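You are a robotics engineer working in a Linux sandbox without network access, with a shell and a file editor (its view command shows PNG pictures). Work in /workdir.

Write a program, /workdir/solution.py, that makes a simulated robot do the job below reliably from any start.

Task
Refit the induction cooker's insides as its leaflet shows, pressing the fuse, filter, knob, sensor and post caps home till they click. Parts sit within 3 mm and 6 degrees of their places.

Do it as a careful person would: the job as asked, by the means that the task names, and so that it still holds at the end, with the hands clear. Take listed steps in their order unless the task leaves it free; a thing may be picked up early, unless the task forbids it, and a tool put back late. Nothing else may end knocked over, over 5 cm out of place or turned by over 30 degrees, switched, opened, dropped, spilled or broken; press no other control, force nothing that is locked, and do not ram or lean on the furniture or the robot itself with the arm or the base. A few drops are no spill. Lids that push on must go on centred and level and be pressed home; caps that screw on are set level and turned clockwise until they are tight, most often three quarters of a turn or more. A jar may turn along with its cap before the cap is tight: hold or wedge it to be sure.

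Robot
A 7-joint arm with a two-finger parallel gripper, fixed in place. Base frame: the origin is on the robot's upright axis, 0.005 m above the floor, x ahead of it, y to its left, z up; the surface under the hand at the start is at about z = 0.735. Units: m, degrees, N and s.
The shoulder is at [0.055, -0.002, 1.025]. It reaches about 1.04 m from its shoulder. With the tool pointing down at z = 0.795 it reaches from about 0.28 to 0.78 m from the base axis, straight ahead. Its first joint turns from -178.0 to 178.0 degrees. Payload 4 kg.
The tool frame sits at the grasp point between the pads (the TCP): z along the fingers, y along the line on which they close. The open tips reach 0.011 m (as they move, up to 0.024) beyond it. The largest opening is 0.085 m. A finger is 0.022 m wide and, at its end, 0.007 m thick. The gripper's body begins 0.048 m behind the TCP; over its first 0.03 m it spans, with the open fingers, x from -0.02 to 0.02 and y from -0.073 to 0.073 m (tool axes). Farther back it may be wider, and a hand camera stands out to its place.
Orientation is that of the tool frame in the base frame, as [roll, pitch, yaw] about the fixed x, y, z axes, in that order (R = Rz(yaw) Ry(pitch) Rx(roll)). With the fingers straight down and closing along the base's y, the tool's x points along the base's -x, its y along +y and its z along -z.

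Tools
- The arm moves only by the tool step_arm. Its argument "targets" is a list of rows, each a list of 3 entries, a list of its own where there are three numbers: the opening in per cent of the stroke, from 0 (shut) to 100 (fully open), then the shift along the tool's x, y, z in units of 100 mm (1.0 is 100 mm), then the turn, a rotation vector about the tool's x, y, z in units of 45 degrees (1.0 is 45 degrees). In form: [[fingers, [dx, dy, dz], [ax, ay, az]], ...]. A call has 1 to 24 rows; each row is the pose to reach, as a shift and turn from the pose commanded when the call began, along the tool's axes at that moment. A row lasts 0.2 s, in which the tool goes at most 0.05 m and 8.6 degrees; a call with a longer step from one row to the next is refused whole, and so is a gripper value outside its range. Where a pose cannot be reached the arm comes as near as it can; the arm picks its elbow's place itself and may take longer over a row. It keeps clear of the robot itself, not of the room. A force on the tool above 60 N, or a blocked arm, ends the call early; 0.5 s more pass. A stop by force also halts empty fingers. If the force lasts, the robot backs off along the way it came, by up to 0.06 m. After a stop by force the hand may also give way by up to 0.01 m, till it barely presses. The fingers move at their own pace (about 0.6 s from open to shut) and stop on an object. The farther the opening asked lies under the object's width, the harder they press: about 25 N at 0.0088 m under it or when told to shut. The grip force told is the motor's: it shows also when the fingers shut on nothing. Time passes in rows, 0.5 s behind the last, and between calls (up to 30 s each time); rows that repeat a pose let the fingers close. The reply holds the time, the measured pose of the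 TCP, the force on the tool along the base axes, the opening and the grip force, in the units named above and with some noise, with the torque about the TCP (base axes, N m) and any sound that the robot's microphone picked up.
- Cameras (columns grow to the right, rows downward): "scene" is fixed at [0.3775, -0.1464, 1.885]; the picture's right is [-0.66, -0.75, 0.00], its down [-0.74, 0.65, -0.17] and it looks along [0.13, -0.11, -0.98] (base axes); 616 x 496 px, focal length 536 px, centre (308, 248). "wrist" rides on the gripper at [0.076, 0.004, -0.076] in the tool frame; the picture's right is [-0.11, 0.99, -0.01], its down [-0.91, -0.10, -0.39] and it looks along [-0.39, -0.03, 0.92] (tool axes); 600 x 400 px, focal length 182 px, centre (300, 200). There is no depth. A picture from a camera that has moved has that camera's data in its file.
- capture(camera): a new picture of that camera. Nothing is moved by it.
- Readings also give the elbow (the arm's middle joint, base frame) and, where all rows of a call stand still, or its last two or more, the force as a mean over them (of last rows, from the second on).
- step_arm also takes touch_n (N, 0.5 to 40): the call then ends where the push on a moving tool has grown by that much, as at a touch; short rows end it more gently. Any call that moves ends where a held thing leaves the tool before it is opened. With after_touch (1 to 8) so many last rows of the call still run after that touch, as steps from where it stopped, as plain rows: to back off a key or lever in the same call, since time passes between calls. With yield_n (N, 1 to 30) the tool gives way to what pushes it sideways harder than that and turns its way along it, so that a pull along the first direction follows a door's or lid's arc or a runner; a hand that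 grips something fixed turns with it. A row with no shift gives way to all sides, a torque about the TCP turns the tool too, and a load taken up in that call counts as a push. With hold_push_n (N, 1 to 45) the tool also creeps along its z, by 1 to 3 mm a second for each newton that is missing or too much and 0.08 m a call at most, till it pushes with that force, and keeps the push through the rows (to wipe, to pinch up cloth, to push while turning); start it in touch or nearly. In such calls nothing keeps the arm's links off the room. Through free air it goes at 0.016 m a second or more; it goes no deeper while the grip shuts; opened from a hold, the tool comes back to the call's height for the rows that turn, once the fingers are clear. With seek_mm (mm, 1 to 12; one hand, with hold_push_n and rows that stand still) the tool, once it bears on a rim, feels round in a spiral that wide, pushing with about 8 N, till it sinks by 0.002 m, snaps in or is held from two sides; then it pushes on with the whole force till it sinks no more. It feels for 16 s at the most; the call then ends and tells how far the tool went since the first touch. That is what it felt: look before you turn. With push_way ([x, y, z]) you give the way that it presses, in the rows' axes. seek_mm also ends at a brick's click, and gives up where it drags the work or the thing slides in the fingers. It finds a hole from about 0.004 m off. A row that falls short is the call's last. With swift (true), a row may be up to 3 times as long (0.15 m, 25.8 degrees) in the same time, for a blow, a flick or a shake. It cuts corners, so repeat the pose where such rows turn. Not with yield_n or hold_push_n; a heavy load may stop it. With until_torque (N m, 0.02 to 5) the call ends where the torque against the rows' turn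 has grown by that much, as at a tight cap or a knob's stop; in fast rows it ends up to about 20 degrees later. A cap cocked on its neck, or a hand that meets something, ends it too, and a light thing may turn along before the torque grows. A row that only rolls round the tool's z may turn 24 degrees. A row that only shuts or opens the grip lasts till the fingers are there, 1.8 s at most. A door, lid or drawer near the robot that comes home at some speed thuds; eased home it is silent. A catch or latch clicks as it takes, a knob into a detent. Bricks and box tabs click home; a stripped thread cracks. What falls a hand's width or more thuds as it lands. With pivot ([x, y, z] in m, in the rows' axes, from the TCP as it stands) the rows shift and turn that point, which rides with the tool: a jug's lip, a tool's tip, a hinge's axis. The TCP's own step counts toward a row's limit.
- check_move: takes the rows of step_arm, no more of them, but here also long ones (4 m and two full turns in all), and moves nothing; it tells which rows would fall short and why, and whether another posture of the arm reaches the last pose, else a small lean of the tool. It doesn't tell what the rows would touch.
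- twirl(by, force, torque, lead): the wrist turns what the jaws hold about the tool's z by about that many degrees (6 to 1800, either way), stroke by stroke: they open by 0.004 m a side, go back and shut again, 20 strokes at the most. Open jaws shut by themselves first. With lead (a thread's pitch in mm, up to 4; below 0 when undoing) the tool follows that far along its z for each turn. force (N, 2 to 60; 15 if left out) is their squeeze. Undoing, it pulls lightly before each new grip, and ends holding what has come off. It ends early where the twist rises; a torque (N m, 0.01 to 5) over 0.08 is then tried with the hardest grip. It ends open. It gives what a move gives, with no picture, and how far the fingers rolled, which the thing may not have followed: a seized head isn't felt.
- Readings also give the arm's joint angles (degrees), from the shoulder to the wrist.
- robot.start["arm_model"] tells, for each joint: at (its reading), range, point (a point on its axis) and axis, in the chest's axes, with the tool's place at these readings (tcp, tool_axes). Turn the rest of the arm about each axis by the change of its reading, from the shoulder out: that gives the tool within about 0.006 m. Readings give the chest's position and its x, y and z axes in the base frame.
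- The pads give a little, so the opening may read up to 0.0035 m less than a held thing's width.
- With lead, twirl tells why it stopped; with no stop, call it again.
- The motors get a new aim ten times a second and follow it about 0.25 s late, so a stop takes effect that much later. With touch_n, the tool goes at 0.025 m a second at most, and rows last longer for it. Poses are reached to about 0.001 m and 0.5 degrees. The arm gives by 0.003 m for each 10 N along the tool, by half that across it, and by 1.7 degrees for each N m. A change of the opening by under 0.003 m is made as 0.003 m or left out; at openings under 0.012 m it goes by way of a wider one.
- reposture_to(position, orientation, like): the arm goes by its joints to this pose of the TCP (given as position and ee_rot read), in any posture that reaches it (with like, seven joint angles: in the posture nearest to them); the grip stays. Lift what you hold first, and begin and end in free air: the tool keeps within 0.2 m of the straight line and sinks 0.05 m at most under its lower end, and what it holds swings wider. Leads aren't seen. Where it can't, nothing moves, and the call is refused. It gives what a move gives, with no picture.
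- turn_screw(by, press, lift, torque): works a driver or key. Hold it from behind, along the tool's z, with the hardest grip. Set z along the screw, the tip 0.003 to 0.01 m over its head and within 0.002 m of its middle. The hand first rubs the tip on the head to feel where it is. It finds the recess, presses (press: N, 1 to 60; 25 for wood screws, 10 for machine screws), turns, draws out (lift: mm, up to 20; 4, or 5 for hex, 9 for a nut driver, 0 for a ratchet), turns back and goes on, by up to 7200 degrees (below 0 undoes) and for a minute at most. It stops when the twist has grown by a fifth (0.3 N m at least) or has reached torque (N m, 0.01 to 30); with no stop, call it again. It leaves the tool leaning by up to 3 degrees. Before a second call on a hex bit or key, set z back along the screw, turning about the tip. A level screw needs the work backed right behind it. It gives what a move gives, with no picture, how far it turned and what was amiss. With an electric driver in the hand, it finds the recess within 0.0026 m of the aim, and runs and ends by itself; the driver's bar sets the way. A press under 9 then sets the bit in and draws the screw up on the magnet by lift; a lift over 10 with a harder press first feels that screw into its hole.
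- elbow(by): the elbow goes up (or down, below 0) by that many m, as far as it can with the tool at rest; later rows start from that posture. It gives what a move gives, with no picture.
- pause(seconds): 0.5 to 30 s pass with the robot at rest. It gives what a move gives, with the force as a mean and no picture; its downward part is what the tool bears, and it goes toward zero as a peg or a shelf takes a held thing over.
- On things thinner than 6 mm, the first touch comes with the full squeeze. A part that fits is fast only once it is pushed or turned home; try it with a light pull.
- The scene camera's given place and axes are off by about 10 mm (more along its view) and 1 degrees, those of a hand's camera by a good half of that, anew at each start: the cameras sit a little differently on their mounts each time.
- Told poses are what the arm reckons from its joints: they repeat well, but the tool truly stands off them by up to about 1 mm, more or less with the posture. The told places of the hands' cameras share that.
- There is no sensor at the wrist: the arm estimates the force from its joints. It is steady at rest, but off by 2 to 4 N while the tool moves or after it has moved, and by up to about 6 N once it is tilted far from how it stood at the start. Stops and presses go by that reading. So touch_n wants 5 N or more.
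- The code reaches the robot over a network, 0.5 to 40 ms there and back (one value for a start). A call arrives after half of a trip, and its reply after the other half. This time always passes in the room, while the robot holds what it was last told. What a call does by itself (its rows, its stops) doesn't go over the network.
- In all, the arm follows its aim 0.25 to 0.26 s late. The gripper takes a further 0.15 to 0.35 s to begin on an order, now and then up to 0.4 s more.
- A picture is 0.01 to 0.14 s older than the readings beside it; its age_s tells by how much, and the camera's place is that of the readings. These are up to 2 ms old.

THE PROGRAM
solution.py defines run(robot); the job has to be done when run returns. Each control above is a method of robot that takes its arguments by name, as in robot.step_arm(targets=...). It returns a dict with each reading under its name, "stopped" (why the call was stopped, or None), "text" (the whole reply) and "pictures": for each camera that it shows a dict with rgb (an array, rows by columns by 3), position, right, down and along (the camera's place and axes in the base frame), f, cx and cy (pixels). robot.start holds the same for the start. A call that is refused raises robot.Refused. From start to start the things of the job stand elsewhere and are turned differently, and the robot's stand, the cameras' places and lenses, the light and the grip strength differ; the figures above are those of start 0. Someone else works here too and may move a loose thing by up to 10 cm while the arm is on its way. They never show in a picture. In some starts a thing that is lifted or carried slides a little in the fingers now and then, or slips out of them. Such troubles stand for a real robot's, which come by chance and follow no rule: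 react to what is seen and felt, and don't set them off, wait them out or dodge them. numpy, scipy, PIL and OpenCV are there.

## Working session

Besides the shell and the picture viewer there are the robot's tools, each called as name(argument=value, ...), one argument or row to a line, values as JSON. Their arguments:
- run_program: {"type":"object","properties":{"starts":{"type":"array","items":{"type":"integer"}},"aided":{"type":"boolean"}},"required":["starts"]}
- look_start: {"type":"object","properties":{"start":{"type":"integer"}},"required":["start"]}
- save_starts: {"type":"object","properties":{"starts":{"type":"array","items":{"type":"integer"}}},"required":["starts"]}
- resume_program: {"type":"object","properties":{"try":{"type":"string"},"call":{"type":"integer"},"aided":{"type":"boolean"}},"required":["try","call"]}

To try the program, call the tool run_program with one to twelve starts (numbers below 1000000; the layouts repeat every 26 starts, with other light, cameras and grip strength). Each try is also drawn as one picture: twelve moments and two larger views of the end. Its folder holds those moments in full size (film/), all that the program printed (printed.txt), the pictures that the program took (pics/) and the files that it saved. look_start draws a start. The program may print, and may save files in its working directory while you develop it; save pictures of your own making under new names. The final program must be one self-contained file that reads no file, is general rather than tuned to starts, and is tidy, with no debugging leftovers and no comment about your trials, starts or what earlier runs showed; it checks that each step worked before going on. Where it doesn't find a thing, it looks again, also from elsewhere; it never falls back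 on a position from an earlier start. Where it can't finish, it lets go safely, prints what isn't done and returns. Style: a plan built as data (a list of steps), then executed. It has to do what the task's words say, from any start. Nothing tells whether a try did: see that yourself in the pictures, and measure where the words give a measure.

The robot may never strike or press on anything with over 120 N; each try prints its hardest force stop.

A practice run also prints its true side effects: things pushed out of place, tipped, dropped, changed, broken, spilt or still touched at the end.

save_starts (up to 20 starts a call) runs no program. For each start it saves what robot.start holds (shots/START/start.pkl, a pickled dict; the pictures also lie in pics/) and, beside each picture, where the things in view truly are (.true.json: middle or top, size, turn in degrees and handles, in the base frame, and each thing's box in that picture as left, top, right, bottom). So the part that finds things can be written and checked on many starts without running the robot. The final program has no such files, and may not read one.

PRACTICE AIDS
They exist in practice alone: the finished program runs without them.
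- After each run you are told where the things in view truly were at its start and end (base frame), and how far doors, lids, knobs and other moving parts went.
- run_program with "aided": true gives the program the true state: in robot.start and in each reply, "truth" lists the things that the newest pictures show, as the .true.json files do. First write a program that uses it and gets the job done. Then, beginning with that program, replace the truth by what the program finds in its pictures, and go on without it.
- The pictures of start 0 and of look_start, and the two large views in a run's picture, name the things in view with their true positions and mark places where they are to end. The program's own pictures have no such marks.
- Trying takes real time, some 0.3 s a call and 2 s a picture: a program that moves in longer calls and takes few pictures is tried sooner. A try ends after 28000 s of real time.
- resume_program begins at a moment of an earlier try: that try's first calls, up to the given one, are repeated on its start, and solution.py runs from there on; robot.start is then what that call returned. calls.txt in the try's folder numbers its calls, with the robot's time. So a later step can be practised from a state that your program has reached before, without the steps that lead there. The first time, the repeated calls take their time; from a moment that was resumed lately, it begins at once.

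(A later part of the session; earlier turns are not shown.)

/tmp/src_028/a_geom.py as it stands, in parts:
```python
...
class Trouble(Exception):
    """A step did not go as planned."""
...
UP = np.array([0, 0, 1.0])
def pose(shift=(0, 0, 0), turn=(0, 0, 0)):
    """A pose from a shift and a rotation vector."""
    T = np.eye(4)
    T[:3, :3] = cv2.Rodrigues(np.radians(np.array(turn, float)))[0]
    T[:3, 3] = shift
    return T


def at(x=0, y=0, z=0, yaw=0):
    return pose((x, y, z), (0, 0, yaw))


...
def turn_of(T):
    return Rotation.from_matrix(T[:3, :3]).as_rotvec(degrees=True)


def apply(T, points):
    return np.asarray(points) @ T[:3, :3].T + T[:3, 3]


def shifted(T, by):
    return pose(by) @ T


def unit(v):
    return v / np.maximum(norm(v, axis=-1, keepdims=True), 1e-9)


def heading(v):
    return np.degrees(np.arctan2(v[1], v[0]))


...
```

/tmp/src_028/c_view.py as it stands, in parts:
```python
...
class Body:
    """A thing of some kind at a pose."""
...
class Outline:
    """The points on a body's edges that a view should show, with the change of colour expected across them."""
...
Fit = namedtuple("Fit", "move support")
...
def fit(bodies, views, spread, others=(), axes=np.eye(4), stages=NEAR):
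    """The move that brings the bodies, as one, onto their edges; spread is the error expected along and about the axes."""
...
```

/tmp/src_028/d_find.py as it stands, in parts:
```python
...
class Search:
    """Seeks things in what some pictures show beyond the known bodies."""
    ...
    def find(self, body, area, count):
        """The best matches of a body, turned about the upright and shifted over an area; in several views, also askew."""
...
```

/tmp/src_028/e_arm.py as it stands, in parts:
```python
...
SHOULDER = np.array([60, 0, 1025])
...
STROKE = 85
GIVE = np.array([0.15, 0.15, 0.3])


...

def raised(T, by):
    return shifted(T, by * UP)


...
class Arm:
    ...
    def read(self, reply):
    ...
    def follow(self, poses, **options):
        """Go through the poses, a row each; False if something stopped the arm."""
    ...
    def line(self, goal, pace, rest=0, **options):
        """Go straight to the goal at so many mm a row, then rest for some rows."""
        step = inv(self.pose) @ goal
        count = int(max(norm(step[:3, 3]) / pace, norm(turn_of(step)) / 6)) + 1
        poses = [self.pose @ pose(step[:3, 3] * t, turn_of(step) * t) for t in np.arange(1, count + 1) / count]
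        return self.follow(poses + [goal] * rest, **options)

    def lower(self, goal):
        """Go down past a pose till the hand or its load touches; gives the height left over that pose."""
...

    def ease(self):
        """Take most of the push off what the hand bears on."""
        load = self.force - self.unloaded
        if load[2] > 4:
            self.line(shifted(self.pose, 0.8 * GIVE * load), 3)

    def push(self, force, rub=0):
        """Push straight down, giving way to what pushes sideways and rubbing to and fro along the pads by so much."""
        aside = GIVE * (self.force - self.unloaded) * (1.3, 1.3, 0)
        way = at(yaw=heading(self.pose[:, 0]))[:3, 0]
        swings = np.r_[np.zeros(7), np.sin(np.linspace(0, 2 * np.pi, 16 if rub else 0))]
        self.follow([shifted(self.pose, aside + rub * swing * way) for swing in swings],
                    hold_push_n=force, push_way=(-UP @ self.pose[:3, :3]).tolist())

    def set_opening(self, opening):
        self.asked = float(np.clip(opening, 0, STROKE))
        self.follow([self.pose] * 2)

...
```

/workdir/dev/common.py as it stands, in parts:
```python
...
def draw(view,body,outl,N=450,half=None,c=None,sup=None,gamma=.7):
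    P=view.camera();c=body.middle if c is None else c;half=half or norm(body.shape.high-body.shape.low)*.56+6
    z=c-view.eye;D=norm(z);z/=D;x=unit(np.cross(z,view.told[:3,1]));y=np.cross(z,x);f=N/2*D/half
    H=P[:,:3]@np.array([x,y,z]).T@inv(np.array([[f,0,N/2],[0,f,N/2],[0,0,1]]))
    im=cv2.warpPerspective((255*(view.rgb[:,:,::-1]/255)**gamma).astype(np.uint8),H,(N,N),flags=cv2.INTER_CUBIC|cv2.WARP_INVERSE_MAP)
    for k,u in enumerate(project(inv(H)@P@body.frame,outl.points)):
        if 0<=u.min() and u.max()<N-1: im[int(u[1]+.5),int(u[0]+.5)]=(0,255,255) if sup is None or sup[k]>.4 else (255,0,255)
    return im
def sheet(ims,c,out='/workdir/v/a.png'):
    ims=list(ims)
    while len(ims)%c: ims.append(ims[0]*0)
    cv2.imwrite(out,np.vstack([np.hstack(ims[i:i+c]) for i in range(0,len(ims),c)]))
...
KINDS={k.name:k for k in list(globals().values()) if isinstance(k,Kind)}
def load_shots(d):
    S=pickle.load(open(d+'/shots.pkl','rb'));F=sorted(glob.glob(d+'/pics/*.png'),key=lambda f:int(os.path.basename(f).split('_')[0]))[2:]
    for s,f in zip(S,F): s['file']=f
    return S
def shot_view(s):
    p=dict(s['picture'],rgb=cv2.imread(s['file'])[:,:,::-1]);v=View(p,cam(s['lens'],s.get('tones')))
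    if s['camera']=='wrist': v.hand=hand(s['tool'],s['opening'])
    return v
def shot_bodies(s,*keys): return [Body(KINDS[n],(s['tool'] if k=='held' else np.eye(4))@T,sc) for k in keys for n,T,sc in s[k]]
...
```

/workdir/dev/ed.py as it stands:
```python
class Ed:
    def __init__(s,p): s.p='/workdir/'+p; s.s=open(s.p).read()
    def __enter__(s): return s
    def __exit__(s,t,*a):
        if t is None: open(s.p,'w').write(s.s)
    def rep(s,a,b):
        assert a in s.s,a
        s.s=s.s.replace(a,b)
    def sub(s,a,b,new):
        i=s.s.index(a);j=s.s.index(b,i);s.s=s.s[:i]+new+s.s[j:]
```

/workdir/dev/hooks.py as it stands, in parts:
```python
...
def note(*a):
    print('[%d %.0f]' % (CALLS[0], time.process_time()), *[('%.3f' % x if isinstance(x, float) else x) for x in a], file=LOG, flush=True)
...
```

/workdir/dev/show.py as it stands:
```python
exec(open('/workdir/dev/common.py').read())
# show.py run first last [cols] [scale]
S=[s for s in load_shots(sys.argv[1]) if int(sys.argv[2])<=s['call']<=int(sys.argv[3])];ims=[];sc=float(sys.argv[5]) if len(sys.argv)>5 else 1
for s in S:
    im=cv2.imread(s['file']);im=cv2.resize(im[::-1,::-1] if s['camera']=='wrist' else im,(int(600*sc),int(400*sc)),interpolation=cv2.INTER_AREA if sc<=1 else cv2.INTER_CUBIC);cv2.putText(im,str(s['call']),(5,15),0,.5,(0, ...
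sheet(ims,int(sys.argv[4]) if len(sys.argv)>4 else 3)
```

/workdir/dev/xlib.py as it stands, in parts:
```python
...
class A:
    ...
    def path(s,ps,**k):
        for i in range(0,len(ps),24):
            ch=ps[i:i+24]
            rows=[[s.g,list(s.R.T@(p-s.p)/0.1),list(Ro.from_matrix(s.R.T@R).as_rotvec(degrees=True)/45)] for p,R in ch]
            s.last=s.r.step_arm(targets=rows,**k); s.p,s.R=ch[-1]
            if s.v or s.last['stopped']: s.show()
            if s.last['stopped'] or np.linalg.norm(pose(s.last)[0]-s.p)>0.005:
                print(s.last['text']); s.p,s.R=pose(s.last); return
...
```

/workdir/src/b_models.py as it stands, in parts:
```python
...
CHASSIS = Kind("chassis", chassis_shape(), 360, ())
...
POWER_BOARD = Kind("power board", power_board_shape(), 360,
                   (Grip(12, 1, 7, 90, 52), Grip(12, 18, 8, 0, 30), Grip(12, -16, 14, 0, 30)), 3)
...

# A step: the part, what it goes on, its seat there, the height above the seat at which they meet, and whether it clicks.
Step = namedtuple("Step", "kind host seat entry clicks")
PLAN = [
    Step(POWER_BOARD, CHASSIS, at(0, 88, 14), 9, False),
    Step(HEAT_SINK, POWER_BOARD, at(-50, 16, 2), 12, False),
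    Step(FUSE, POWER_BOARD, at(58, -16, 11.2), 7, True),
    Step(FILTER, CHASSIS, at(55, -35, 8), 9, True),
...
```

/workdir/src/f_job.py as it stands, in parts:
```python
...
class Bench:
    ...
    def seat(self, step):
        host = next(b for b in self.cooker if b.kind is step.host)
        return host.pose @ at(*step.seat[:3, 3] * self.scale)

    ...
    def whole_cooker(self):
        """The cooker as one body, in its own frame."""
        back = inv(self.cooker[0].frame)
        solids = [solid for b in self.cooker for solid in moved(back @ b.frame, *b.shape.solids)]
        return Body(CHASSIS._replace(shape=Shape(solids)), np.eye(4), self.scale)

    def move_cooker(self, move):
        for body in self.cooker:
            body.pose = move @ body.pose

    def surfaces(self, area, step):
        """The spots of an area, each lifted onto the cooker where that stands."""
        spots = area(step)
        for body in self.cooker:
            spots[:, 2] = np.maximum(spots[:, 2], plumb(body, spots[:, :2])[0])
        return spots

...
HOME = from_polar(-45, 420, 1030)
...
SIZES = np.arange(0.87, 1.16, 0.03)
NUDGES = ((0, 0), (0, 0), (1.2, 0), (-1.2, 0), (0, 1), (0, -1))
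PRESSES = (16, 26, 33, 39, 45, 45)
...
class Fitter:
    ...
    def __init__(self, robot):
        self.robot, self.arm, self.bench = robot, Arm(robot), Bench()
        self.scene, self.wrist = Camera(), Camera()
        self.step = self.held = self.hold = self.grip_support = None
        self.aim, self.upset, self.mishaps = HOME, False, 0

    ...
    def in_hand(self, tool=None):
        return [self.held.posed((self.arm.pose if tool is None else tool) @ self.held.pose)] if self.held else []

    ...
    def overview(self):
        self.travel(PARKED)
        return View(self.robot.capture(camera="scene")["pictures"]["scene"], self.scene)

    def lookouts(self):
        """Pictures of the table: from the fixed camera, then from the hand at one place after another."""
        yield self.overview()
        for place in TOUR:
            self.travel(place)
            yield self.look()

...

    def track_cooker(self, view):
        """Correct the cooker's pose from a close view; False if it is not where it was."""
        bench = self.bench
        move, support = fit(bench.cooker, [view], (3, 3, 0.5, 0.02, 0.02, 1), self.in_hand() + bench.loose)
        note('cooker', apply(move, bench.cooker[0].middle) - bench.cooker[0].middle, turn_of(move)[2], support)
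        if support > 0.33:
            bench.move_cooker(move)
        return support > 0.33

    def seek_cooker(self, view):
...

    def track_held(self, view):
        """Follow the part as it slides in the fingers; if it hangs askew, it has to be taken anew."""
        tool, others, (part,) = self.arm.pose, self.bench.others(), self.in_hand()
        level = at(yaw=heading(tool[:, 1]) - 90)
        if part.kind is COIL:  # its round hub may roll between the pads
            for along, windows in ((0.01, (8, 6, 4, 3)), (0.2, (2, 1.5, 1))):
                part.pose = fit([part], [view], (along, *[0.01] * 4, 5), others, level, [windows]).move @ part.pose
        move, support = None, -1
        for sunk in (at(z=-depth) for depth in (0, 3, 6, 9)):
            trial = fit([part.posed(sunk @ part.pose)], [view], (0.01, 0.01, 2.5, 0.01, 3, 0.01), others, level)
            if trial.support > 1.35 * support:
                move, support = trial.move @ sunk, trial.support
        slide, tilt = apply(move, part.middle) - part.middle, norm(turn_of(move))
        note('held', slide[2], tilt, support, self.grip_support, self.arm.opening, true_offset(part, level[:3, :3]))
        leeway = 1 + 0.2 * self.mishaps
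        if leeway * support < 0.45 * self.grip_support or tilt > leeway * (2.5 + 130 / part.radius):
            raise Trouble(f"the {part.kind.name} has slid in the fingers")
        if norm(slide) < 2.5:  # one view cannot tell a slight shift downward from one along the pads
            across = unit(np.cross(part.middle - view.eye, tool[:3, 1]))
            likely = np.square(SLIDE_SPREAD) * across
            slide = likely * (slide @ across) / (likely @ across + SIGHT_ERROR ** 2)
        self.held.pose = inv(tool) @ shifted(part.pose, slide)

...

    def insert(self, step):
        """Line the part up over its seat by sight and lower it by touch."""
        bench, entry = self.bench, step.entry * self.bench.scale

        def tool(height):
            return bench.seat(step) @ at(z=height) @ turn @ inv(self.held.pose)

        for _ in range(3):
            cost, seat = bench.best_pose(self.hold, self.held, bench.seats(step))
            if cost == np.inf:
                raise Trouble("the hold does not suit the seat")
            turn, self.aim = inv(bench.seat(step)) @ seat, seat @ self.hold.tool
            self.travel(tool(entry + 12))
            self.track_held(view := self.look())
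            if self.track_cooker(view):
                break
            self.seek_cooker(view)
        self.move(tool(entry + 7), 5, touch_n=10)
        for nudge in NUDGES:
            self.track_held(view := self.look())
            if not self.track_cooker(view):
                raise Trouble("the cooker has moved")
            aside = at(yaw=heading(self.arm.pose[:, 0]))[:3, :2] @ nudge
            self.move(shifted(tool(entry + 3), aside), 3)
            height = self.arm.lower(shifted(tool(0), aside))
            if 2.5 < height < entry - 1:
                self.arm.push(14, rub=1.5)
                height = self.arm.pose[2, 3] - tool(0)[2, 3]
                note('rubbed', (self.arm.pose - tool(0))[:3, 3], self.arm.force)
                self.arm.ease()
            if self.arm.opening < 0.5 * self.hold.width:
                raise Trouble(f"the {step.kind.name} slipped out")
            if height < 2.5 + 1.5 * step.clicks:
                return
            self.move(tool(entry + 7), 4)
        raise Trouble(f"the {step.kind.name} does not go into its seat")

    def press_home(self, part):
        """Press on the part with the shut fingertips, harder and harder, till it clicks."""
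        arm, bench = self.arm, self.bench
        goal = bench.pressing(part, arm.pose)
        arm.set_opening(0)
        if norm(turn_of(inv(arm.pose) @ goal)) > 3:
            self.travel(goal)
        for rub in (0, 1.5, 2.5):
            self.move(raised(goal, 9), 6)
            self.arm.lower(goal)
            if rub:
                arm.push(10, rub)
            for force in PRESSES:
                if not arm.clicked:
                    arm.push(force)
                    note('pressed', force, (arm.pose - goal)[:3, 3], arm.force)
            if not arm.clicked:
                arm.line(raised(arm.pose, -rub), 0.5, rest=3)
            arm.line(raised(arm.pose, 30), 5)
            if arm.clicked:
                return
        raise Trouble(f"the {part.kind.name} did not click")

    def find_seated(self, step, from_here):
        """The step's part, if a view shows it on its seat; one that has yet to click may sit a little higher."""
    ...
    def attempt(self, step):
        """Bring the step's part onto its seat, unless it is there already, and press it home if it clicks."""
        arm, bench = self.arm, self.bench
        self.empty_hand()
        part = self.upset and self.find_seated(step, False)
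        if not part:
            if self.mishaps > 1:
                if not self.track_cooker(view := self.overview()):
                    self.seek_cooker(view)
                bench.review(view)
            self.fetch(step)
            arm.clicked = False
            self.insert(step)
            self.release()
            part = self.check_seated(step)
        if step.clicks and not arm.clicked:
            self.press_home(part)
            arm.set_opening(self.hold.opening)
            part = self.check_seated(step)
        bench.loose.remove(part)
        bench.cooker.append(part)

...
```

```bash
cd /workdir && export OMP_NUM_THREADS=1 && cat dev/common.py | head -50; cat > dev/fu2.py <<'E'
exec(open('/workdir/dev/common.py').read())
import re
for d in sys.argv[1:]:
    t=open(d+'/log.txt').read(); a=int(re.search(r'\[(\d+) \d+\] ===== fuse',t)[1]); z=int(re.search(r'\[(\d+) \d+\] ===== filter',t)[1])
    print(d)
    for s in load_shots(d):
        if a<s['call']<=z and s['truth']:
            T={o['name']:o for o in s['truth']}
            if 'ceramic fuse' not in T or len(s['cooker'])<2: continue
            n,P,k=s['cooker'][1]; seat=P@at(58*k,-16*k,11.2*k); f=np.array(T['ceramic fuse']['centre'])*1000
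            off=apply(inv(seat),f)
            if norm(off)<20: print('  ',s['call'],off.round(1),T['ceramic fuse'].get('tilt'), apply(inv(seat)@s['tool']@s['held'][0][1],np.zeros(3)).round(1) if s['held'] else '', 'radial', (unit((f-SHOULDER)*(1,1,0))@seat[:3,:3]).round(1) if s['held'] else '')
E
python3 dev/fu2.py runs/029_start{26,29,34,35,36,37,38}
```

```text
import pickle,sys,os,glob,json,time
for f in sorted(glob.glob('/workdir/src/*.py')): exec(compile(open(f).read(),f,'exec'))
np.set_printoptions(precision=2,suppress=True,linewidth=200)
def draw(view,body,outl,N=450,half=None,c=None,sup=None,gamma=.7):
    P=view.camera();c=body.middle if c is None else c;half=half or norm(body.shape.high-body.shape.low)*.56+6
    z=c-view.eye;D=norm(z);z/=D;x=unit(np.cross(z,view.told[:3,1]));y=np.cross(z,x);f=N/2*D/half
    H=P[:,:3]@np.array([x,y,z]).T@inv(np.array([[f,0,N/2],[0,f,N/2],[0,0,1]]))
    im=cv2.warpPerspective((255*(view.rgb[:,:,::-1]/255)**gamma).astype(np.uint8),H,(N,N),flags=cv2.INTER_CUBIC|cv2.WARP_INVERSE_MAP)
    for k,u in enumerate(project(inv(H)@P@body.frame,outl.points)):
        if 0<=u.min() and u.max()<N-1: im[int(u[1]+.5),int(u[0]+.5)]=(0,255,255) if sup is None or sup[k]>.4 else (255,0,255)
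    return im
def sheet(ims,c,out='/workdir/v/a.png'):
    ims=list(ims)
    while len(ims)%c: ims.append(ims[0]*0)
    cv2.imwrite(out,np.vstack([np.hstack(ims[i:i+c]) for i in range(0,len(ims),c)]))
def tool_of(r):
    T=pose(np.array(r['position'])*1000);T[:3,:3]=Rotation.from_euler('xyz',r['ee_rot'],degrees=True).as_matrix();return T
KINDS={k.name:k for k in list(globals().values()) if isinstance(k,Kind)}
def load_shots(d):
    S=pickle.load(open(d+'/shots.pkl','rb'));F=sorted(glob.glob(d+'/pics/*.png'),key=lambda f:int(os.path.basename(f).split('_')[0]))[2:]
    for s,f in zip(S,F): s['file']=f
    return S
def shot_view(s):
    p=dict(s['picture'],rgb=cv2.imread(s['file'])[:,:,::-1]);v=View(p,cam(s['lens'],s.get('tones')))
    if s['camera']=='wrist': v.hand=hand(s['tool'],s['opening'])
    return v
def shot_bodies(s,*keys): return [Body(KINDS[n],(s['tool'] if k=='held' else np.eye(4))@T,sc) for k in keys for n,T,sc in s[k]]
TRUE = {'cooker chassis': CHASSIS, 'power board': POWER_BOARD, 'heat sink': HEAT_SINK, 'cooling fan': FAN, 'display board': DISPLAY, 'induction coil': COIL, 'blue sleeve': SLEEVE, 'ceramic fuse': FUSE, 'mains filter': FILTER, 'red dial knob': KNOB, 'heat sensor': SENSOR, 'green post cap': CAP}
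NAMES={id(k.shape):k.name for k in KINDS.values()}
def true_bodies(T):
    c=[o for o in T if 'chassis' in o['name']][0];S=(c['size'][0]+c['size'][1])/.52;Z=c['foot_top_z'][0]*1000
    B=[Body(TRUE[o['name']],at(o['centre'][0]*1000,o['centre'][1]*1000,Z+13.2*S*('fuse' in o['name']),o['yaw'])@at(y=12*S*('coil' in o['name'])),S) for o in T if o['name'] in TRUE]
    return B+[Body(CRADLE,x.pose@at(z=-13.2*S),S) for x in B if x.shape is FUSE.shape],S,Z
def start_shot(k):
    from scipy.optimize import least_squares
    st=pickle.load(open(f'/workdir/shots/{k}/start.pkl','rb'));T=json.load(open(f'/workdir/shots/{k}/pics/000_scene.true.json'))['things']
    v=View(st['pictures']['scene'],Camera());t=[o for o in T if max(o['size'])<.1 and 'box' in o]
    lens=least_squares(lambda x:np.r_[(project(v.camera(x),np.array([o['centre'] for o in t])*1000)-[(np.add(o['box'][:2],o['box'][2:])-1)/2 for o in t]).ravel(),x/[10,10,15,1,1,1]*.5],np.zeros(6),loss='soft_l1').x
    return st,T,lens
def cam(lens,tones=None):
    c=Camera();c.lens[:]=lens
    if tones is not None: c.tones[:]=tones
    return c
def note(*a): pass
def parked(k):
    d=sorted(glob.glob(f'/workdir/runs/01[0-3]_start{k}'))[-1];S=load_shots(d);s=S[0]
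    return dict(s['picture'],rgb=cv2.imread(s['file'])[:,:,::-1]),s['truth']
runs/029_start26
   133 [ 1.  -0.4 16.2] 9 [ 0.2 -0.3 14.9] radial [ 0.1  1.  -0. ]
   143 [1.8 0.6 5.1] 10  radial 
   187 [0.5 0.5 0.1] 19  radial 
   191 [ 0.4  0.5 -0.5] 19  radial 
runs/029_start29
   118 [-0.5 -0.6 13.4] 10 [-0.  -0.2 13.3] radial [ 0.  1. -0.]
   128 [ 0.6 -0.1  4.4] 10  radial 
   141 [ 0.2 -1.   0.4] 2  radial 
runs/029_start34
   148 [-0.   0.3 12.7] 0 [ 0.1  0.1 14.3] radial [ 0.1  1.  -0. ]
   157 [-0.8 -0.5  5.9] 0 [-0.4 -0.7  6.8] radial [0.1 1.  0. ]
   166 [-0.1 -1.1  8. ] 0 [-0.  -0.7  8.9] radial [0.1 1.  0. ]
   176 [1.3 0.3 0. ] 0  radial 
runs/029_start35
   118 [ 0.2  0.3 14.9] 10 [ 0.4 -0.3 14.9] radial [ 0.3 -1.   0. ]
   128 [ 0.6 -0.9  3.7] 10  radial 
   140 [-0.4 -0.3  0.7] 22  radial 
runs/029_start36
   130 [-0.2  0.2 12.8] 19 [ 0.1 -0.5 14.2] radial [-0.3  1.  -0. ]
   139 [-0.7 -0.8  5.8] 18 [-0.5 -1.1  6.2] radial [-0.3  1.  -0. ]
   148 [ 1.4 -0.4  4.7] 18 [ 1.9 -0.6  5.3] radial [-0.3  1.  -0. ]
   158 [-0.2 -0.  -0.3] 19  radial 
runs/029_start37
   121 [-0.3  0.9 14. ] 10 [-0.3  0.4 14. ] radial [0.3 1.  0. ]
   131 [1.3 0.5 0.2] 11  radial 
runs/029_start38
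   141 [-0.7  0.6 14.2] 10 [ 0.1  0.3 14.4] radial [0.3 1.  0. ]
   151 [ 0.2  0.8 -0.3] 11  radial 
```

```bash
cd /workdir && export OMP_NUM_THREADS=1 && python3 - <<'E'
import sys; sys.path.insert(0,'dev')
from ed import Ed
with Ed('src/e_arm.py') as e:
    e.rep('GIVE = np.array([0.15, 0.15, 0.3])\n','')
    e.rep('''def raised(T, by):''','''def give(T):
    """How the tool yields to each newton from below: upward, and outward as the arm swings about the shoulder."""
    outward = (T[:3, 3] - SHOULDER) * (1, 1, 0)
    return (0.15 + (norm(outward) / 760) ** 2) * (UP + unit(outward) / 3)


def raised(T, by):''')
    e.sub('''    def ease(self):''','''    def set_opening''','''    def ease(self):
        """Take most of the push off what the hand bears on."""
        load = self.force[2] - self.unloaded[2]
        if load > 4:
            self.line(shifted(self.pose, (load - 3) * give(self.pose)), 4)

    def push(self, force, rub=0):
        """Push straight down, straining to and fro along the pads by so much."""
        along, way = at(yaw=heading(self.pose[:, 0]))[:3, 0], -unit(give(self.pose))
        swings = np.r_[np.zeros(7), np.sin(np.linspace(0, 2 * np.pi, 16 if rub else 0))]
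        self.follow([shifted(self.pose, rub * swing * along) for swing in swings],
                    hold_push_n=force, push_way=(way @ self.pose[:3, :3]).tolist())

''')
E
cat > /tmp/body.py <<'E'
def test(F, b, arm):
    arm.asked = 0
    start = arm.pose.copy(); R=b.cooker[1].pose[:3,:3]; arm.unloaded=np.zeros(3)
    print(heading(start[:,0])-heading(R[:,0]))
    way=-unit(give(start)); along=R[:,0]
    arm.push(8); print((arm.pose-start)[:3,3]@R,arm.force@R)
    for d in (2,2,2,-2,-2,-2,-2,-2,-2,-2,2,2,2,2):
        arm.follow([shifted(arm.pose,d*along)]*3,hold_push_n=8,push_way=(way@arm.pose[:3,:3]).tolist())
        print(d,(arm.pose-start)[:3,3]@R,arm.force@R,arm.clicked)
    for f in (16,26):
        arm.push(f); print(f,(arm.pose-start)[:3,3]@R,arm.force@R,arm.clicked)
    arm.ease(); print((arm.pose-start)[:3,3]@R,arm.force@R)
    arm.line(raised(arm.pose,30),5); print((arm.pose-start)[:3,3]@R,arm.force@R)
E
python3 dev/mk.py runs/029_start26 150 /tmp/body.py
```

```text
(no output)
```

resume_program(
  try="029_start26",
  call=150,
)

```text
start 26: the program ran to its end; ended at 299 s after 19 calls; force stops 0; side effects: none; picture: runs/033_start26/film.png
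truly, at the start (base frame, m): cooker chassis middle [0.476, -0.34, 0.768], turned -131.0 degrees; power board middle [0.776, -0.272, 0.75], turned -131.0 degrees; heat sink middle [0.624, -0.158, 0.749], turned 41.0 degrees; cooling fan middle [0.71, -0.165, 0.745], turned 71.0 degrees; display board middle [0.559, -0.072, 0.746], turned -129.0 degrees; induction coil middle [0.387, -0.653, 0.745], turned 39.0 degrees; blue sleeve middle [0.304, -0.433, 0.75], turned 13.0 degrees; blue sleeve middle [0.264, -0.387, 0.75], turned -106.0 degrees; blue sleeve middle [0.251, -0.553, 0.75], turned 167.0 degrees; ceramic fuse middle [0.786, -0.06, 0.749], turned -100.0 degrees; mains filter middle [0.682, -0.093, 0.748], turned 33.0 degrees; red dial knob middle [0.191, -0.557, 0.743], turned -71.0 degrees; heat sensor middle [0.729, 0.078, 0.745], turned 133.0 degrees; green post cap middle [0.314, -0.793, 0.743], turned -67.0 degrees; green post cap middle [0.242, -0.612, 0.743], turned 168.0 degrees; green post cap middle [0.273, -0.511, 0.743], turned 155.0 degrees
truly, at the end (base frame, m): cooker chassis middle [0.476, -0.34, 0.768], turned -131.0 degrees; power board middle [0.548, -0.402, 0.765], turned -131.0 degrees; heat sink middle [0.596, -0.373, 0.767], turned 49.0 degrees; cooling fan middle [0.71, -0.165, 0.745], turned 71.0 degrees; display board middle [0.559, -0.072, 0.746], turned -129.0 degrees; induction coil middle [0.387, -0.653, 0.745], turned 39.0 degrees; blue sleeve middle [0.304, -0.433, 0.75], turned 13.0 degrees; blue sleeve middle [0.264, -0.387, 0.75], turned -106.0 degrees; blue sleeve middle [0.251, -0.553, 0.75], turned 167.0 degrees; ceramic fuse middle [0.493, -0.439, 0.767], turned 49.0 degrees; mains filter middle [0.682,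 -0.093, 0.748], turned 33.0 degrees; red dial knob middle [0.191, -0.557, 0.743], turned -71.0 degrees; heat sensor middle [0.729, 0.078, 0.745], turned 133.0 degrees; green post cap middle [0.314, -0.793, 0.743], turned -67.0 degrees; green post cap middle [0.242, -0.612, 0.743], turned 168.0 degrees; green post cap middle [0.273, -0.511, 0.743], turned 155.0 degrees
0.22056870566567
[-0.01 -0.14 -0.3 ] [ 0.19 -0.34  8.4 ]
2 [-0.01 -0.14 -0.3 ] [-1.77 -1.    8.9 ] False
2 [ 1.32 -0.44 -0.4 ] [-4.36 -0.62  8.6 ] False
2 [ 1.38 -0.52 -0.4 ] [-5.47 -0.12  8.4 ] False
-2 [ 1.32 -0.44 -0.4 ] [-4.43 -1.6   9.  ] False
-2 [ 1.32 -0.44 -0.4 ] [-2.35 -1.24  8.6 ] False
-2 [ 1.18 -0.43 -0.4 ] [-0.25 -0.6   8.4 ] False
-2 [ 1.18 -0.43 -0.5 ] [1.84 0.05 8.1 ] False
-2 [-0.61 -0.67 -0.4 ] [ 3.42 -0.83  9.5 ] False
-2 [-3.65 -0.55 -0.4 ] [ 3.62 -0.92  7.5 ] False
-2 [-4.71 -0.55 -0.4 ] [ 5.8  -1.27  9.1 ] False
2 [-4.79 -0.61 -0.4 ] [ 3.28 -0.68  8.8 ] False
2 [-4.65 -0.62 -0.4 ] [ 1.49 -1.06  9.  ] False
2 [-4.65 -0.62 -0.4 ] [-0.61 -1.71  9.3 ] False
2 [-3.14 -0.37 -0.5 ] [-1.14 -1.25  9.  ] False
16 [-3.16 -0.65 -0.7 ] [-0.91  0.18 17.1 ] False
26 [-3.24 -0.86 -0.8 ] [-1.73 -0.38 26.8 ] False
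[-2.64 -0.33 -0.5 ] [-0.47 -1.73  5.1 ]
[ 0.53 -0.52 27.8 ] [0.75 0.66 0.8 ]
```

```bash
cd /workdir && cat > dev/st.py <<'E'
import sys,re,numpy as np
for d in sys.argv[1:]:
    t=open(d+'/log.txt').read()
    s=np.array([float(x) for x in re.findall(r'\d\] cooker \[.*\] \S+ (\S+)',t)])
    print(d[5:],len(s),'med %.2f'%np.median(s),np.sort(s)[:7].round(2), 'seek',re.findall(r'seek cooker \[(.*?)\]',t))
E
python3 dev/st.py runs/019_* runs/020_* runs/029_*; python3 dev/show.py runs/029_start38 428 431 2 1
```

```text
019_start17 40 med 0.65 [0.61 0.61 0.61 0.61 0.61 0.61 0.61] seek []
019_start18 71 med 0.65 [0.55 0.56 0.56 0.58 0.6  0.6  0.61] seek []
019_start19 73 med 0.65 [0.57 0.57 0.57 0.58 0.58 0.58 0.58] seek []
019_start20 32 med 0.65 [0.62 0.63 0.64 0.64 0.64 0.64 0.64] seek []
019_start21 32 med 0.71 [0.7 0.7 0.7 0.7 0.7 0.7 0.7] seek []
019_start22 31 med 0.66 [0.59 0.6  0.6  0.6  0.62 0.62 0.64] seek []
020_start25 51 med 0.52 [0.45 0.45 0.46 0.46 0.46 0.47 0.47] seek []
020_start32 50 med 0.64 [0.55 0.56 0.56 0.56 0.57 0.6  0.6 ] seek []
020_start43 50 med 0.50 [0.44 0.44 0.45 0.45 0.45 0.46 0.46] seek []
020_start44 51 med 0.66 [0.58 0.59 0.6  0.6  0.6  0.6  0.6 ] seek []
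020_start45 13 med 0.66 [0.65 0.65 0.66 0.66 0.66 0.66 0.66] seek []
020_start46 50 med 0.61 [0.53 0.53 0.54 0.54 0.54 0.55 0.55] seek []
020_start47 50 med 0.51 [0.44 0.45 0.46 0.47 0.48 0.48 0.48] seek []
020_start48 51 med 0.52 [0.42 0.44 0.44 0.44 0.45 0.45 0.45] seek []
029_start26 53 med 0.60 [0.55 0.57 0.58 0.58 0.58 0.58 0.58] seek []
029_start28 50 med 0.54 [0.45 0.46 0.47 0.48 0.48 0.48 0.49] seek []
029_start29 55 med 0.64 [0.55 0.56 0.56 0.57 0.58 0.58 0.58] seek []
029_start30 50 med 0.50 [0.38 0.39 0.39 0.39 0.44 0.45 0.45] seek []
029_start31 52 med 0.59 [0.52 0.52 0.53 0.53 0.53 0.54 0.54] seek []
029_start33 51 med 0.52 [0.44 0.46 0.46 0.46 0.48 0.48 0.48] seek []
029_start34 52 med 0.51 [0.42 0.42 0.42 0.43 0.44 0.46 0.46] seek []
029_start35 50 med 0.57 [0.47 0.48 0.5  0.51 0.52 0.52 0.52] seek []
029_start36 59 med 0.59 [0.29 0.31 0.31 0.32 0.32 0.32 0.33] seek ['0.72 0.54']
029_start37 49 med 0.64 [0.53 0.54 0.54 0.55 0.55 0.56 0.58] seek []
029_start38 62 med 0.57 [0.47 0.48 0.49 0.49 0.49 0.49 0.5 ] seek []
029_start39 50 med 0.62 [0.54 0.54 0.55 0.56 0.57 0.57 0.58] seek []
```

View /workdir/v/a.png

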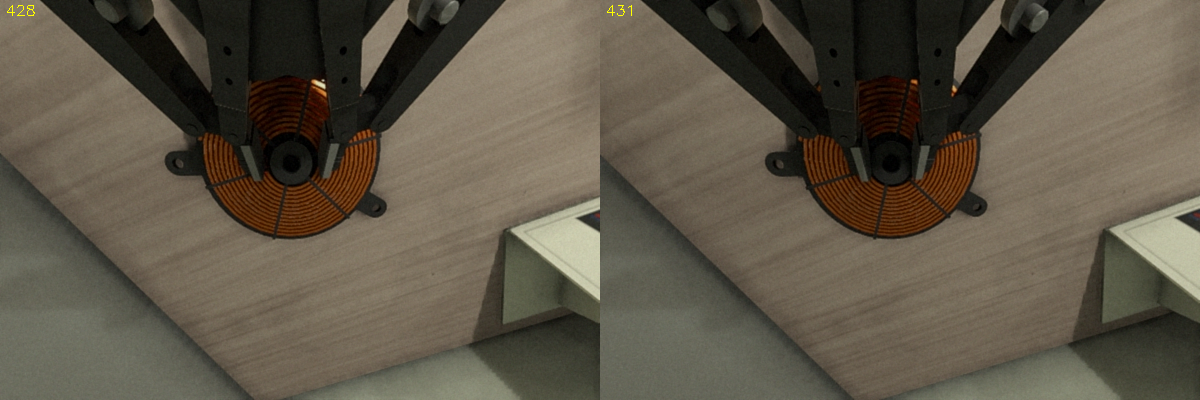

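```bash
cd /workdir && awk '$1>=428 && $1<=436 || $1>=462 && $1<=469 || $1>=499&&$1<=506 || $1>=535&&$1<=545' runs/029_start38/joints.txt; sed -n '/^\[525/,/===== heat sensor/p' runs/029_start38/log.txt | cut -c1-150; grep -h -A3 '===== coil' runs/029_*/log.txt runs/020_*/log.txt | grep ' hold ' | sed 's/np.float64([0-9.]*), //g' | cut -c1-120
```

```text
429 step_arm [-94.8, 67.9, -26.1, 73.4, 4.8, -1.8, 28.6] [0.2574, -0.7816, 0.7649]
430 pause [-94.9, 67.9, -26.2, 73.4, 4.8, -1.7, 28.6] [0.2575, -0.7815, 0.7649]
432 step_arm [-94.7, 67.0, -25.9, 73.6, 4.6, -1.0, 28.4] [0.2569, -0.7807, 0.7703]
433 step_arm [-95.4, 66.0, -26.1, 76.7, 4.7, -3.0, 28.4] [0.2543, -0.7696, 0.7722]
434 step_arm [-95.2, 57.9, -25.7, 77.0, 3.2, 3.3, 26.4] [0.2551, -0.7714, 0.8518]
435 step_arm [-95.3, 58.3, -25.7, 77.1, 3.3, 3.1, 26.4] [0.2543, -0.7703, 0.8458]
436 pause [-95.2, 58.3, -25.7, 77.0, 3.2, 3.4, 26.4] [0.2546, -0.7701, 0.8458]
463 step_arm [-97.8, 67.9, -29.9, 76.2, -17.6, -2.8, 54.8] [0.2531, -0.7688, 0.7651]
464 pause [-97.8, 67.9, -29.9, 76.2, -17.6, -2.8, 54.8] [0.2531, -0.7688, 0.7651]
466 step_arm [-97.5, 67.1, -29.2, 76.2, -17.9, -2.0, 54.4] [0.2527, -0.7689, 0.7702]
467 step_arm [-98.8, 66.2, -30.5, 79.2, -17.3, -3.8, 54.5] [0.2493, -0.7578, 0.7729]
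468 step_arm [-97.4, 59.2, -27.6, 80.4, -19.2, 0.3, 51.8] [0.2499, -0.7563, 0.8294]
469 pause [-97.4, 59.3, -27.6, 80.4, -19.1, 0.2, 51.9] [0.2495, -0.7565, 0.8293]
500 step_arm [-60.5, 63.2, 23.9, 70.3, -29.4, 15.7, 2.8] [0.253, -0.7595, 0.7665]
501 pause [-60.5, 63.2, 23.9, 70.3, -29.3, 15.8, 2.7] [0.2529, -0.7595, 0.7665]
503 step_arm [-60.6, 62.7, 24.0, 70.1, -29.3, 16.7, 2.7] [0.2531, -0.7596, 0.7718]
504 step_arm [-60.5, 61.1, 23.0, 73.4, -29.2, 14.5, 3.5] [0.2503, -0.7485, 0.7741]
505 step_arm [-58.6, 55.0, 27.0, 72.5, -27.3, 22.1, 1.7] [0.251, -0.7483, 0.8476]
506 pause [-58.6, 55.0, 27.1, 72.3, -27.3, 22.4, 1.6] [0.251, -0.7484, 0.8478]
535 pause [-72.7, 61.1, 16.6, 79.0, -95.5, 24.7, -78.3] [0.2473, -0.7463, 0.7658]
537 step_arm [-72.7, 61.1, 16.6, 79.0, -95.6, 24.6, -78.4] [0.2474, -0.7462, 0.7657]
538 pause [-72.7, 61.1, 16.6, 79.0, -95.5, 24.7, -78.4] [0.2473, -0.7463, 0.7657]
540 step_arm [-72.6, 60.6, 17.0, 79.0, -93.7, 24.9, -80.3] [0.2465, -0.746, 0.7703]
541 step_arm [-72.8, 59.2, 16.3, 82.0, -97.2, 24.6, -75.9] [0.2437, -0.7345, 0.773]
542 step_arm [-70.3, 52.5, 21.0, 81.6, -82.5, 27.9, -92.4] [0.2442, -0.7345, 0.8444]
543 step_arm [-57.9, 37.9, 7.3, 115.5, -101.6, 32.6, -43.1] [0.4385, -0.4241, 0.8465]
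544 pause [-57.9, 38.0, 7.3, 115.5, -101.6, 32.6, -43.1] [0.4384, -0.424, 0.8461]
[525 83] inspect [1.43 0.9  0.53] [ 1.16  0.8  -0.39] [ 0. -0.  1.] (array([0.29, 0.13, 0.69]), 0)
[525 84] hold 81.533 1 ((np.float64(34.27335362898428), np.float64(44.27335362898428), 42), array([ -75.91,  770.01,  765.87, -164.19,   11.44,  -40.4
[530 84] track [ 248.55 -741.84  740.3 ] 0.552
[533 84] track [ 248.61 -741.83  740.23] 0.449
[536 84] track [ 248.75 -741.75  740.22] 0.343
[537 84] width 33.600 34.273
[545 84] held 0.048 0.122 0.348 0.354 33.600 (array([ 0.68, -0.14,  0.37]), 0)
[545 84] cooker [-0.05  0.39 -0.12] 0.207 0.629
[548 85] held 0.022 0.115 0.321 0.354 33.600 (array([ 1.3 , -0.54, -0.27]), 0)
[548 85] cooker [ 0.03  0.04 -0.16] -0.008 0.653
[551 85]    >> step_arm {'touch_n': 8} stopped in row 20:  {}
[552 85] lowered [0.21 0.03 0.53] 2.300
[556 85] cooker [0.07 0.12 0.05] -0.027 0.661
[556 85] seated [ 0.45 -0.87  0.2 ] 1.593 0.922 0.426 0.427
[556 85] ===== heat sensor
[454 66] hold 56.823 1 ((24), array([-63.43, 714.38, 771.07, -32.61, -12.93, -20.22]))
[394 51] hold 41.685 1 ((30), array([-73.99, 775.24, 784.66,  -9.1 ,  -4.75, -29.62]))
[404 57] hold 18.967 1 ((6), array([-81.13, 698.45, 777.91, -46.79,  -4.37,  -4.11]))
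[408 56] hold 29.272 1 ((18), array([-68.78, 719.9 , 769.  ,   2.22,   0.69, -17.98]))
[522 86] hold 100.676 1 ((60), array([-45.52, 830.97, 770.06, -10.29, -10.72, -59.03]))
[417 60] hold 88.222 1 ((60), array([-73.96, 832.09, 775.2 , -11.86, -12.34, -58.72]))
[443 63] hold 52.705 1 ((42), array([-71.31, 691.1 , 770.  ,  -4.01,  -2.94, -41.9 ]))
[411 59] hold 31.006 1 ((18), array([-76.24, 711.79, 768.02,  20.21,   6.22, -16.89]))
[417 57] hold 125.385 1 ((42), array([-66.47, 771.25, 769.42, -62.53, -37.32, -19.41]))
[401 57] hold 15.966 1 ((0), array([-69.98, 694.86, 763.54,  -0.3 ,  -0.  ,  -0.  ]))
[419 72] hold 108.735 1 ((48), array([-75.88, 806.03, 765.  ,  15.27,  12.64, -46.3 ]))
[409 54] hold 54.999 1 ((42), array([-77.19, 802.11, 779.77,  25.59,  18.14, -37.88]))
[412 64] hold 15.203 1 ((0), array([-40.03, 691.27, 774.82,   9.71,   0.  ,   0.  ]))
[380 62] hold 23.107 1 ((12), array([-68.75, 707.28, 766.01,  -5.09,  -1.06, -11.95]))
[403 57] hold 68.606 1 ((54), array([-76.53, 822.27, 766.85,   0.28,   0.26, -54.  ]))
[413 62] hold 16.774 1 ((6), array([-39.54, 676.28, 767.34,   4.85,   0.51,  -5.98]))
[402 62] hold 42.816 1 ((30), array([-80.31, 746.27, 782.05,  28.11,  14.14, -26.46]))
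[403 60] hold 75.719 1 ((60), array([-77.44, 810.68, 767.35,   0.04,   0.04, -60.  ]))
[412 58] hold 105.381 1 ((48), array([-82.51, 804.25, 783.42, -24.18, -19.66, -43.79]))
```

```bash
cd /workdir && cat > dev/sl.py <<'E'
import sys,re,numpy as np
for d in sys.argv[1:]:
    out=[]
    for blk in open(d+'/log.txt').read().split('=====')[1:]:
        name=blk.split('\n')[0].strip().split()[-1]
        for c in blk.split('] width ')[1:]:
            h=[float(x) for x in re.findall(r'\] held (\S+)',c)]
            if 'left the tool' in c: out.append(name+':DROP')
            elif abs(sum(h))>2.2: out.append('%s:%.1f'%(name,sum(h)))
    print(d[5:],*out)
E
python3 dev/sl.py runs/01[678]_* runs/020_* runs/029_*
```

```text
016_start10 cap:-2.5
016_start13
016_start2
016_start24 filter:2.8
016_start5 filter:2.7 coil:2.7
016_start8
017_start0
017_start1
017_start13
017_start3
017_start4
017_start6 filter:3.6 sensor:3.2
017_start7
017_start8
018_start1 fuse:DROP fuse:DROP
018_start13
018_start14
018_start15 board:3.1
018_start16 sink:DROP
018_start4
018_start6
018_start9
020_start25 fuse:-3.6 filter:2.5
020_start32
020_start43
020_start44 cap:2.4
020_start45
020_start46 coil:-3.2
020_start47
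020_start48
029_start26 fuse:-3.2
029_start28
029_start29 filter:-2.3 coil:DROP
029_start30
029_start31 sleeve:DROP
029_start33
029_start34
029_start35 board:-3.0 fuse:2.3 sleeve:2.2 cap:-5.3
029_start36 coil:-3.6
029_start37 fuse:-2.5 board:-2.7 sleeve:3.2
029_start38 knob:2.6 coil:DROP coil:DROP coil:DROP sensor:DROP
029_start39 coil:-3.4
```

```bash
cd /workdir && export OMP_NUM_THREADS=1 && python3 - <<'E'
import sys; sys.path.insert(0,'dev')
from ed import Ed
with Ed('src/b_models.py') as e:
    e.sub('# A step: the part','    Step(POWER_BOARD, CHASSIS','''# A step: the part, what it goes on, its seat there, the height above the seat at which they meet, and how it is
# made to click: not at all, pressed from above once it is let go, or clipped in while it is still held.
Step = namedtuple("Step", "kind host seat entry click")
LAID, PRESSED, CLIPPED = range(3)
PLAN = [
''')
    e.rep('7, True)','7, CLIPPED)'); 
    i=e.s.index('PLAN = ['); e.s=e.s[:i]+e.s[i:].replace('True)','PRESSED)').replace('False)','LAID)')
with Ed('src/f_job.py') as e:
    e.sub('''    def move_cooker(self, move):''','''    def surfaces''','''    def sight_cooker(self, view, held):
        """Correct the cooker's pose from a picture, also if it was moved far; False if it is not to be seen there."""
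        chassis, others = self.cooker[0], held + self.loose
        fits = [fit(self.cooker, [view], (3, 3, 0.5, 0.02, 0.02, 1), others)]
        if fits[0].support < 0.43:
            finds = Search([view], others + self.fixtures).find(self.whole_cooker(), partial(disc, chassis.foot, 160), 3)
            fits += [Fit(find.body.pose @ inv(chassis.pose), find.support - 0.05) for find in finds[:1]]
        move, support = max(fits, key=lambda trial: trial.support)
        note('cooker', apply(move, chassis.middle) - chassis.middle, turn_of(move)[2], *[f.support for f in fits])
        if support > 0.33:
            for body in self.cooker:
                body.pose = move @ body.pose
        return support > 0.33

''')
    e.sub('''    def track_cooker(self, view):''','''    def track_held''','''    def track_cooker(self, view):
        """Find the cooker in this view or else from elsewhere; True if it stands where it stood."""
        chassis, tool = self.bench.cooker[0], self.arm.pose
        before = chassis.corners
        if not any(self.bench.sight_cooker(v, self.in_hand()) for v in chain([view], self.lookouts())):
            raise Trouble("the cooker was not found again")
        return self.arm.pose is tool and norm(chassis.corners - before, axis=1).max() < 6

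''')
    e.rep('''            if self.track_cooker(view):
                break
            self.seek_cooker(view)
''','''            if self.track_cooker(view):
                break
''')
    e.rep('''                if not self.track_cooker(view := self.overview()):
                    self.seek_cooker(view)
''','''                self.track_cooker(view := self.overview())
''')
    e.sub('''            height = self.arm.lower(shifted(tool(0), aside))''','''            self.move(tool(entry + 7), 4)''','''            if self.set_in(step, shifted(tool(0), aside)):
                return
''')
    e.rep('''    def insert(self, step):''','''    def set_in(self, step, goal):
        """Lower the part by touch, and push it on where it sticks; True if it has gone in."""
        arm = self.arm
        height = arm.lower(goal)
        if step.click == CLIPPED:
            arm.press(PRESSES[:2 + self.mishaps])
        elif 2.5 < height < step.entry * self.bench.scale - 1:
            arm.push(12, rub=4)
            height = arm.pose[2, 3] - goal[2, 3]
            note('rubbed', (arm.pose - goal)[:3, 3], arm.force)
            arm.ease()
        if arm.opening < 0.5 * self.hold.width:
            raise Trouble(f"the {step.kind.name} slipped out")
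        return arm.clicked if step.click == CLIPPED else height < (4 if step.click else 2.5)

    def insert(self, step):''')
    e.rep('"""Line the part up over its seat by sight and lower it by touch."""','"""Line the part up over its seat by sight and set it in, if need be a little to one side."""')
    e.sub('''        for rub in (0, 1.5, 2.5):''','''            if arm.clicked:
                return
        raise Trouble(f"the {part.kind.name} did not click")''','''        for rub in (0, 6):
            self.move(raised(goal, 9), 6)
            arm.lower(goal)
            arm.press(PRESSES, rub)
            arm.line(raised(arm.pose, 28), 5)
''')
    e.rep('step.clicks','step.click')
    e.rep('(0, 1), (0, -1))','(0, 1), (0, -1), (2.4, 0), (-2.4, 0))')
    e.rep('''        raise Trouble(f"the {part.kind.name} did not click")''','''        self.balked = True
        raise Trouble(f"the {part.kind.name} did not click")''')
    e.rep('''        part = self.upset and self.find_seated(step, False)
        if not part:
''','''        part = self.upset and not self.balked and self.find_seated(step, False)
        self.balked = False
        if not part:
''')
    e.rep('self.aim, self.upset, self.mishaps = HOME, False, 0','''self.aim, self.mishaps = HOME, 0
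        self.upset = False  # the step's part has been touched, so it may lie anyhow
        self.balked = False  # it would not click, so it is to be set in anew''')
with Ed('src/e_arm.py') as e:
    e.rep('''    def set_opening''','''    def press(self, forces, rub=0):
        """Push with one force after another till something clicks."""
        for force in forces:
            if not self.clicked:
                self.push(force, rub)
                note('pressed', force, self.pose[:3, 3], self.force)
        self.ease()

    def set_opening''')
E
sh dev/build.sh; cat dev/dropped.py
```

```text
unused ['NAMES']
no such attr set() unused attr {'__getattr__'}
exec(open('/workdir/dev/common.py').read())
import re
# dropped.py runs... : a close view of each dropped part where it truly lies
ims=[]
for d in sys.argv[1:]:
    S=load_shots(d);L=open(d+'/log.txt').read().split('\n')
    for l in L:
        m=re.match(r'\[(\d+) \d+\] TROUBLE DROPPED (.*)',l)
        if not m: continue
        c,kind=int(m[1]),KINDS[m[2]]
        before=[s for s in S if s['call']<c and s['held']][-1]
        placed=[b.middle for b in shot_bodies(before,'loose','cooker') if b.kind is kind]
        best=None
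        for s in [s for s in S if s['call']>c and s['camera']=='wrist'][:3]:
            v=shot_view(s)
            for o in s['truth']:
                p=np.array(o['centre'])*1000
                if TRUE.get(o['name']) is kind and all(norm(p-q)>12 for q in placed):
                    u=project(v.camera(),p);dd=norm(p-v.eye)+1000*(v.trace(u[None],[v.hand])[1][0]>=0)+1000*(not v.shows(u))
                    if best is None or dd<best[0]: best=dd,v,p,o,s
        if best is None: print(d,c,kind.name,'unseen');continue
        _,v,p,o,s=best;b=Body(kind,at(*p))
        im=draw(v,b,Outline(b,v,[],1e6),N=300,half=max(45,b.radius*1.2),c=p);cv2.putText(im,f'{d[-2:]} {c} {kind.name} t{o["tilt"]} z{p[2]-s["table"]:.0f}',(3,13),0,.45,(0,255,255));ims.append(im)
sheet(ims,6)
```

```bash
cd /workdir && export OMP_NUM_THREADS=1 && cat > dev/t12.py <<'E'
exec(open('/workdir/dev/common.py').read())
import re
# every three-view inspect of a knob or cap: the found body (next shot's loose) and its views
cases=[]
for d in sorted(glob.glob('runs/023_*')):
    S=load_shots(d); t=open(d+'/log.txt').read()
    for blk in t.split('=====')[1:]:
        name=blk.split('\n')[0].strip()
        if name not in ('knob','post cap'): continue
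        seen=[]
        for c in map(int,re.findall(r'\[(\d+) \d+\] inspect',blk)[1:]):
            i=next(k for k,s in enumerate(S) if s['call']==c)
            L=[b for b in shot_bodies(S[i+1],'loose') if b.kind.name==name]
            if not L or len(S[i+1]['loose'])<=len(S[i]['loose']): continue
            if any(norm(L[-1].middle-m)<4 for m in seen): continue
            seen.append(L[-1].middle)
            cases.append((d,c,name,L[-1].pose,L[-1].scale,S[i-2:i+1]))
pickle.dump(cases,open('/tmp/cases.pkl','wb')); print(len(cases))
ims=[]
for k,(d,c,name,T,sc,SS) in enumerate(cases):
    b=Body(KINDS[name],T,sc)
    for s in SS:
        v=shot_view(s); o=Outline(b,v); o.points=o.points[:0]
        im=draw(v,b,o,100,half=b.radius); cv2.putText(im,str(k),(2,10),0,.4,(0,255,255)); ims.append(im)
sheet(ims,12)
E
python3 dev/t12.py
```

```text
Traceback (most recent call last):
  File "/workdir/dev/t12.py", line 13, in <module>
    L=[b for b in shot_bodies(S[i+1],'loose') if b.kind.name==name]
                              ~^^^^^
IndexError: list index out of range
```

```bash
cd /workdir && export OMP_NUM_THREADS=1 && sed -i 's/^            L=\[b for b in shot_bodies/            if i+1>=len(S): continue\n&/' dev/t12.py && python3 dev/t12.py
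```

```text
26
```

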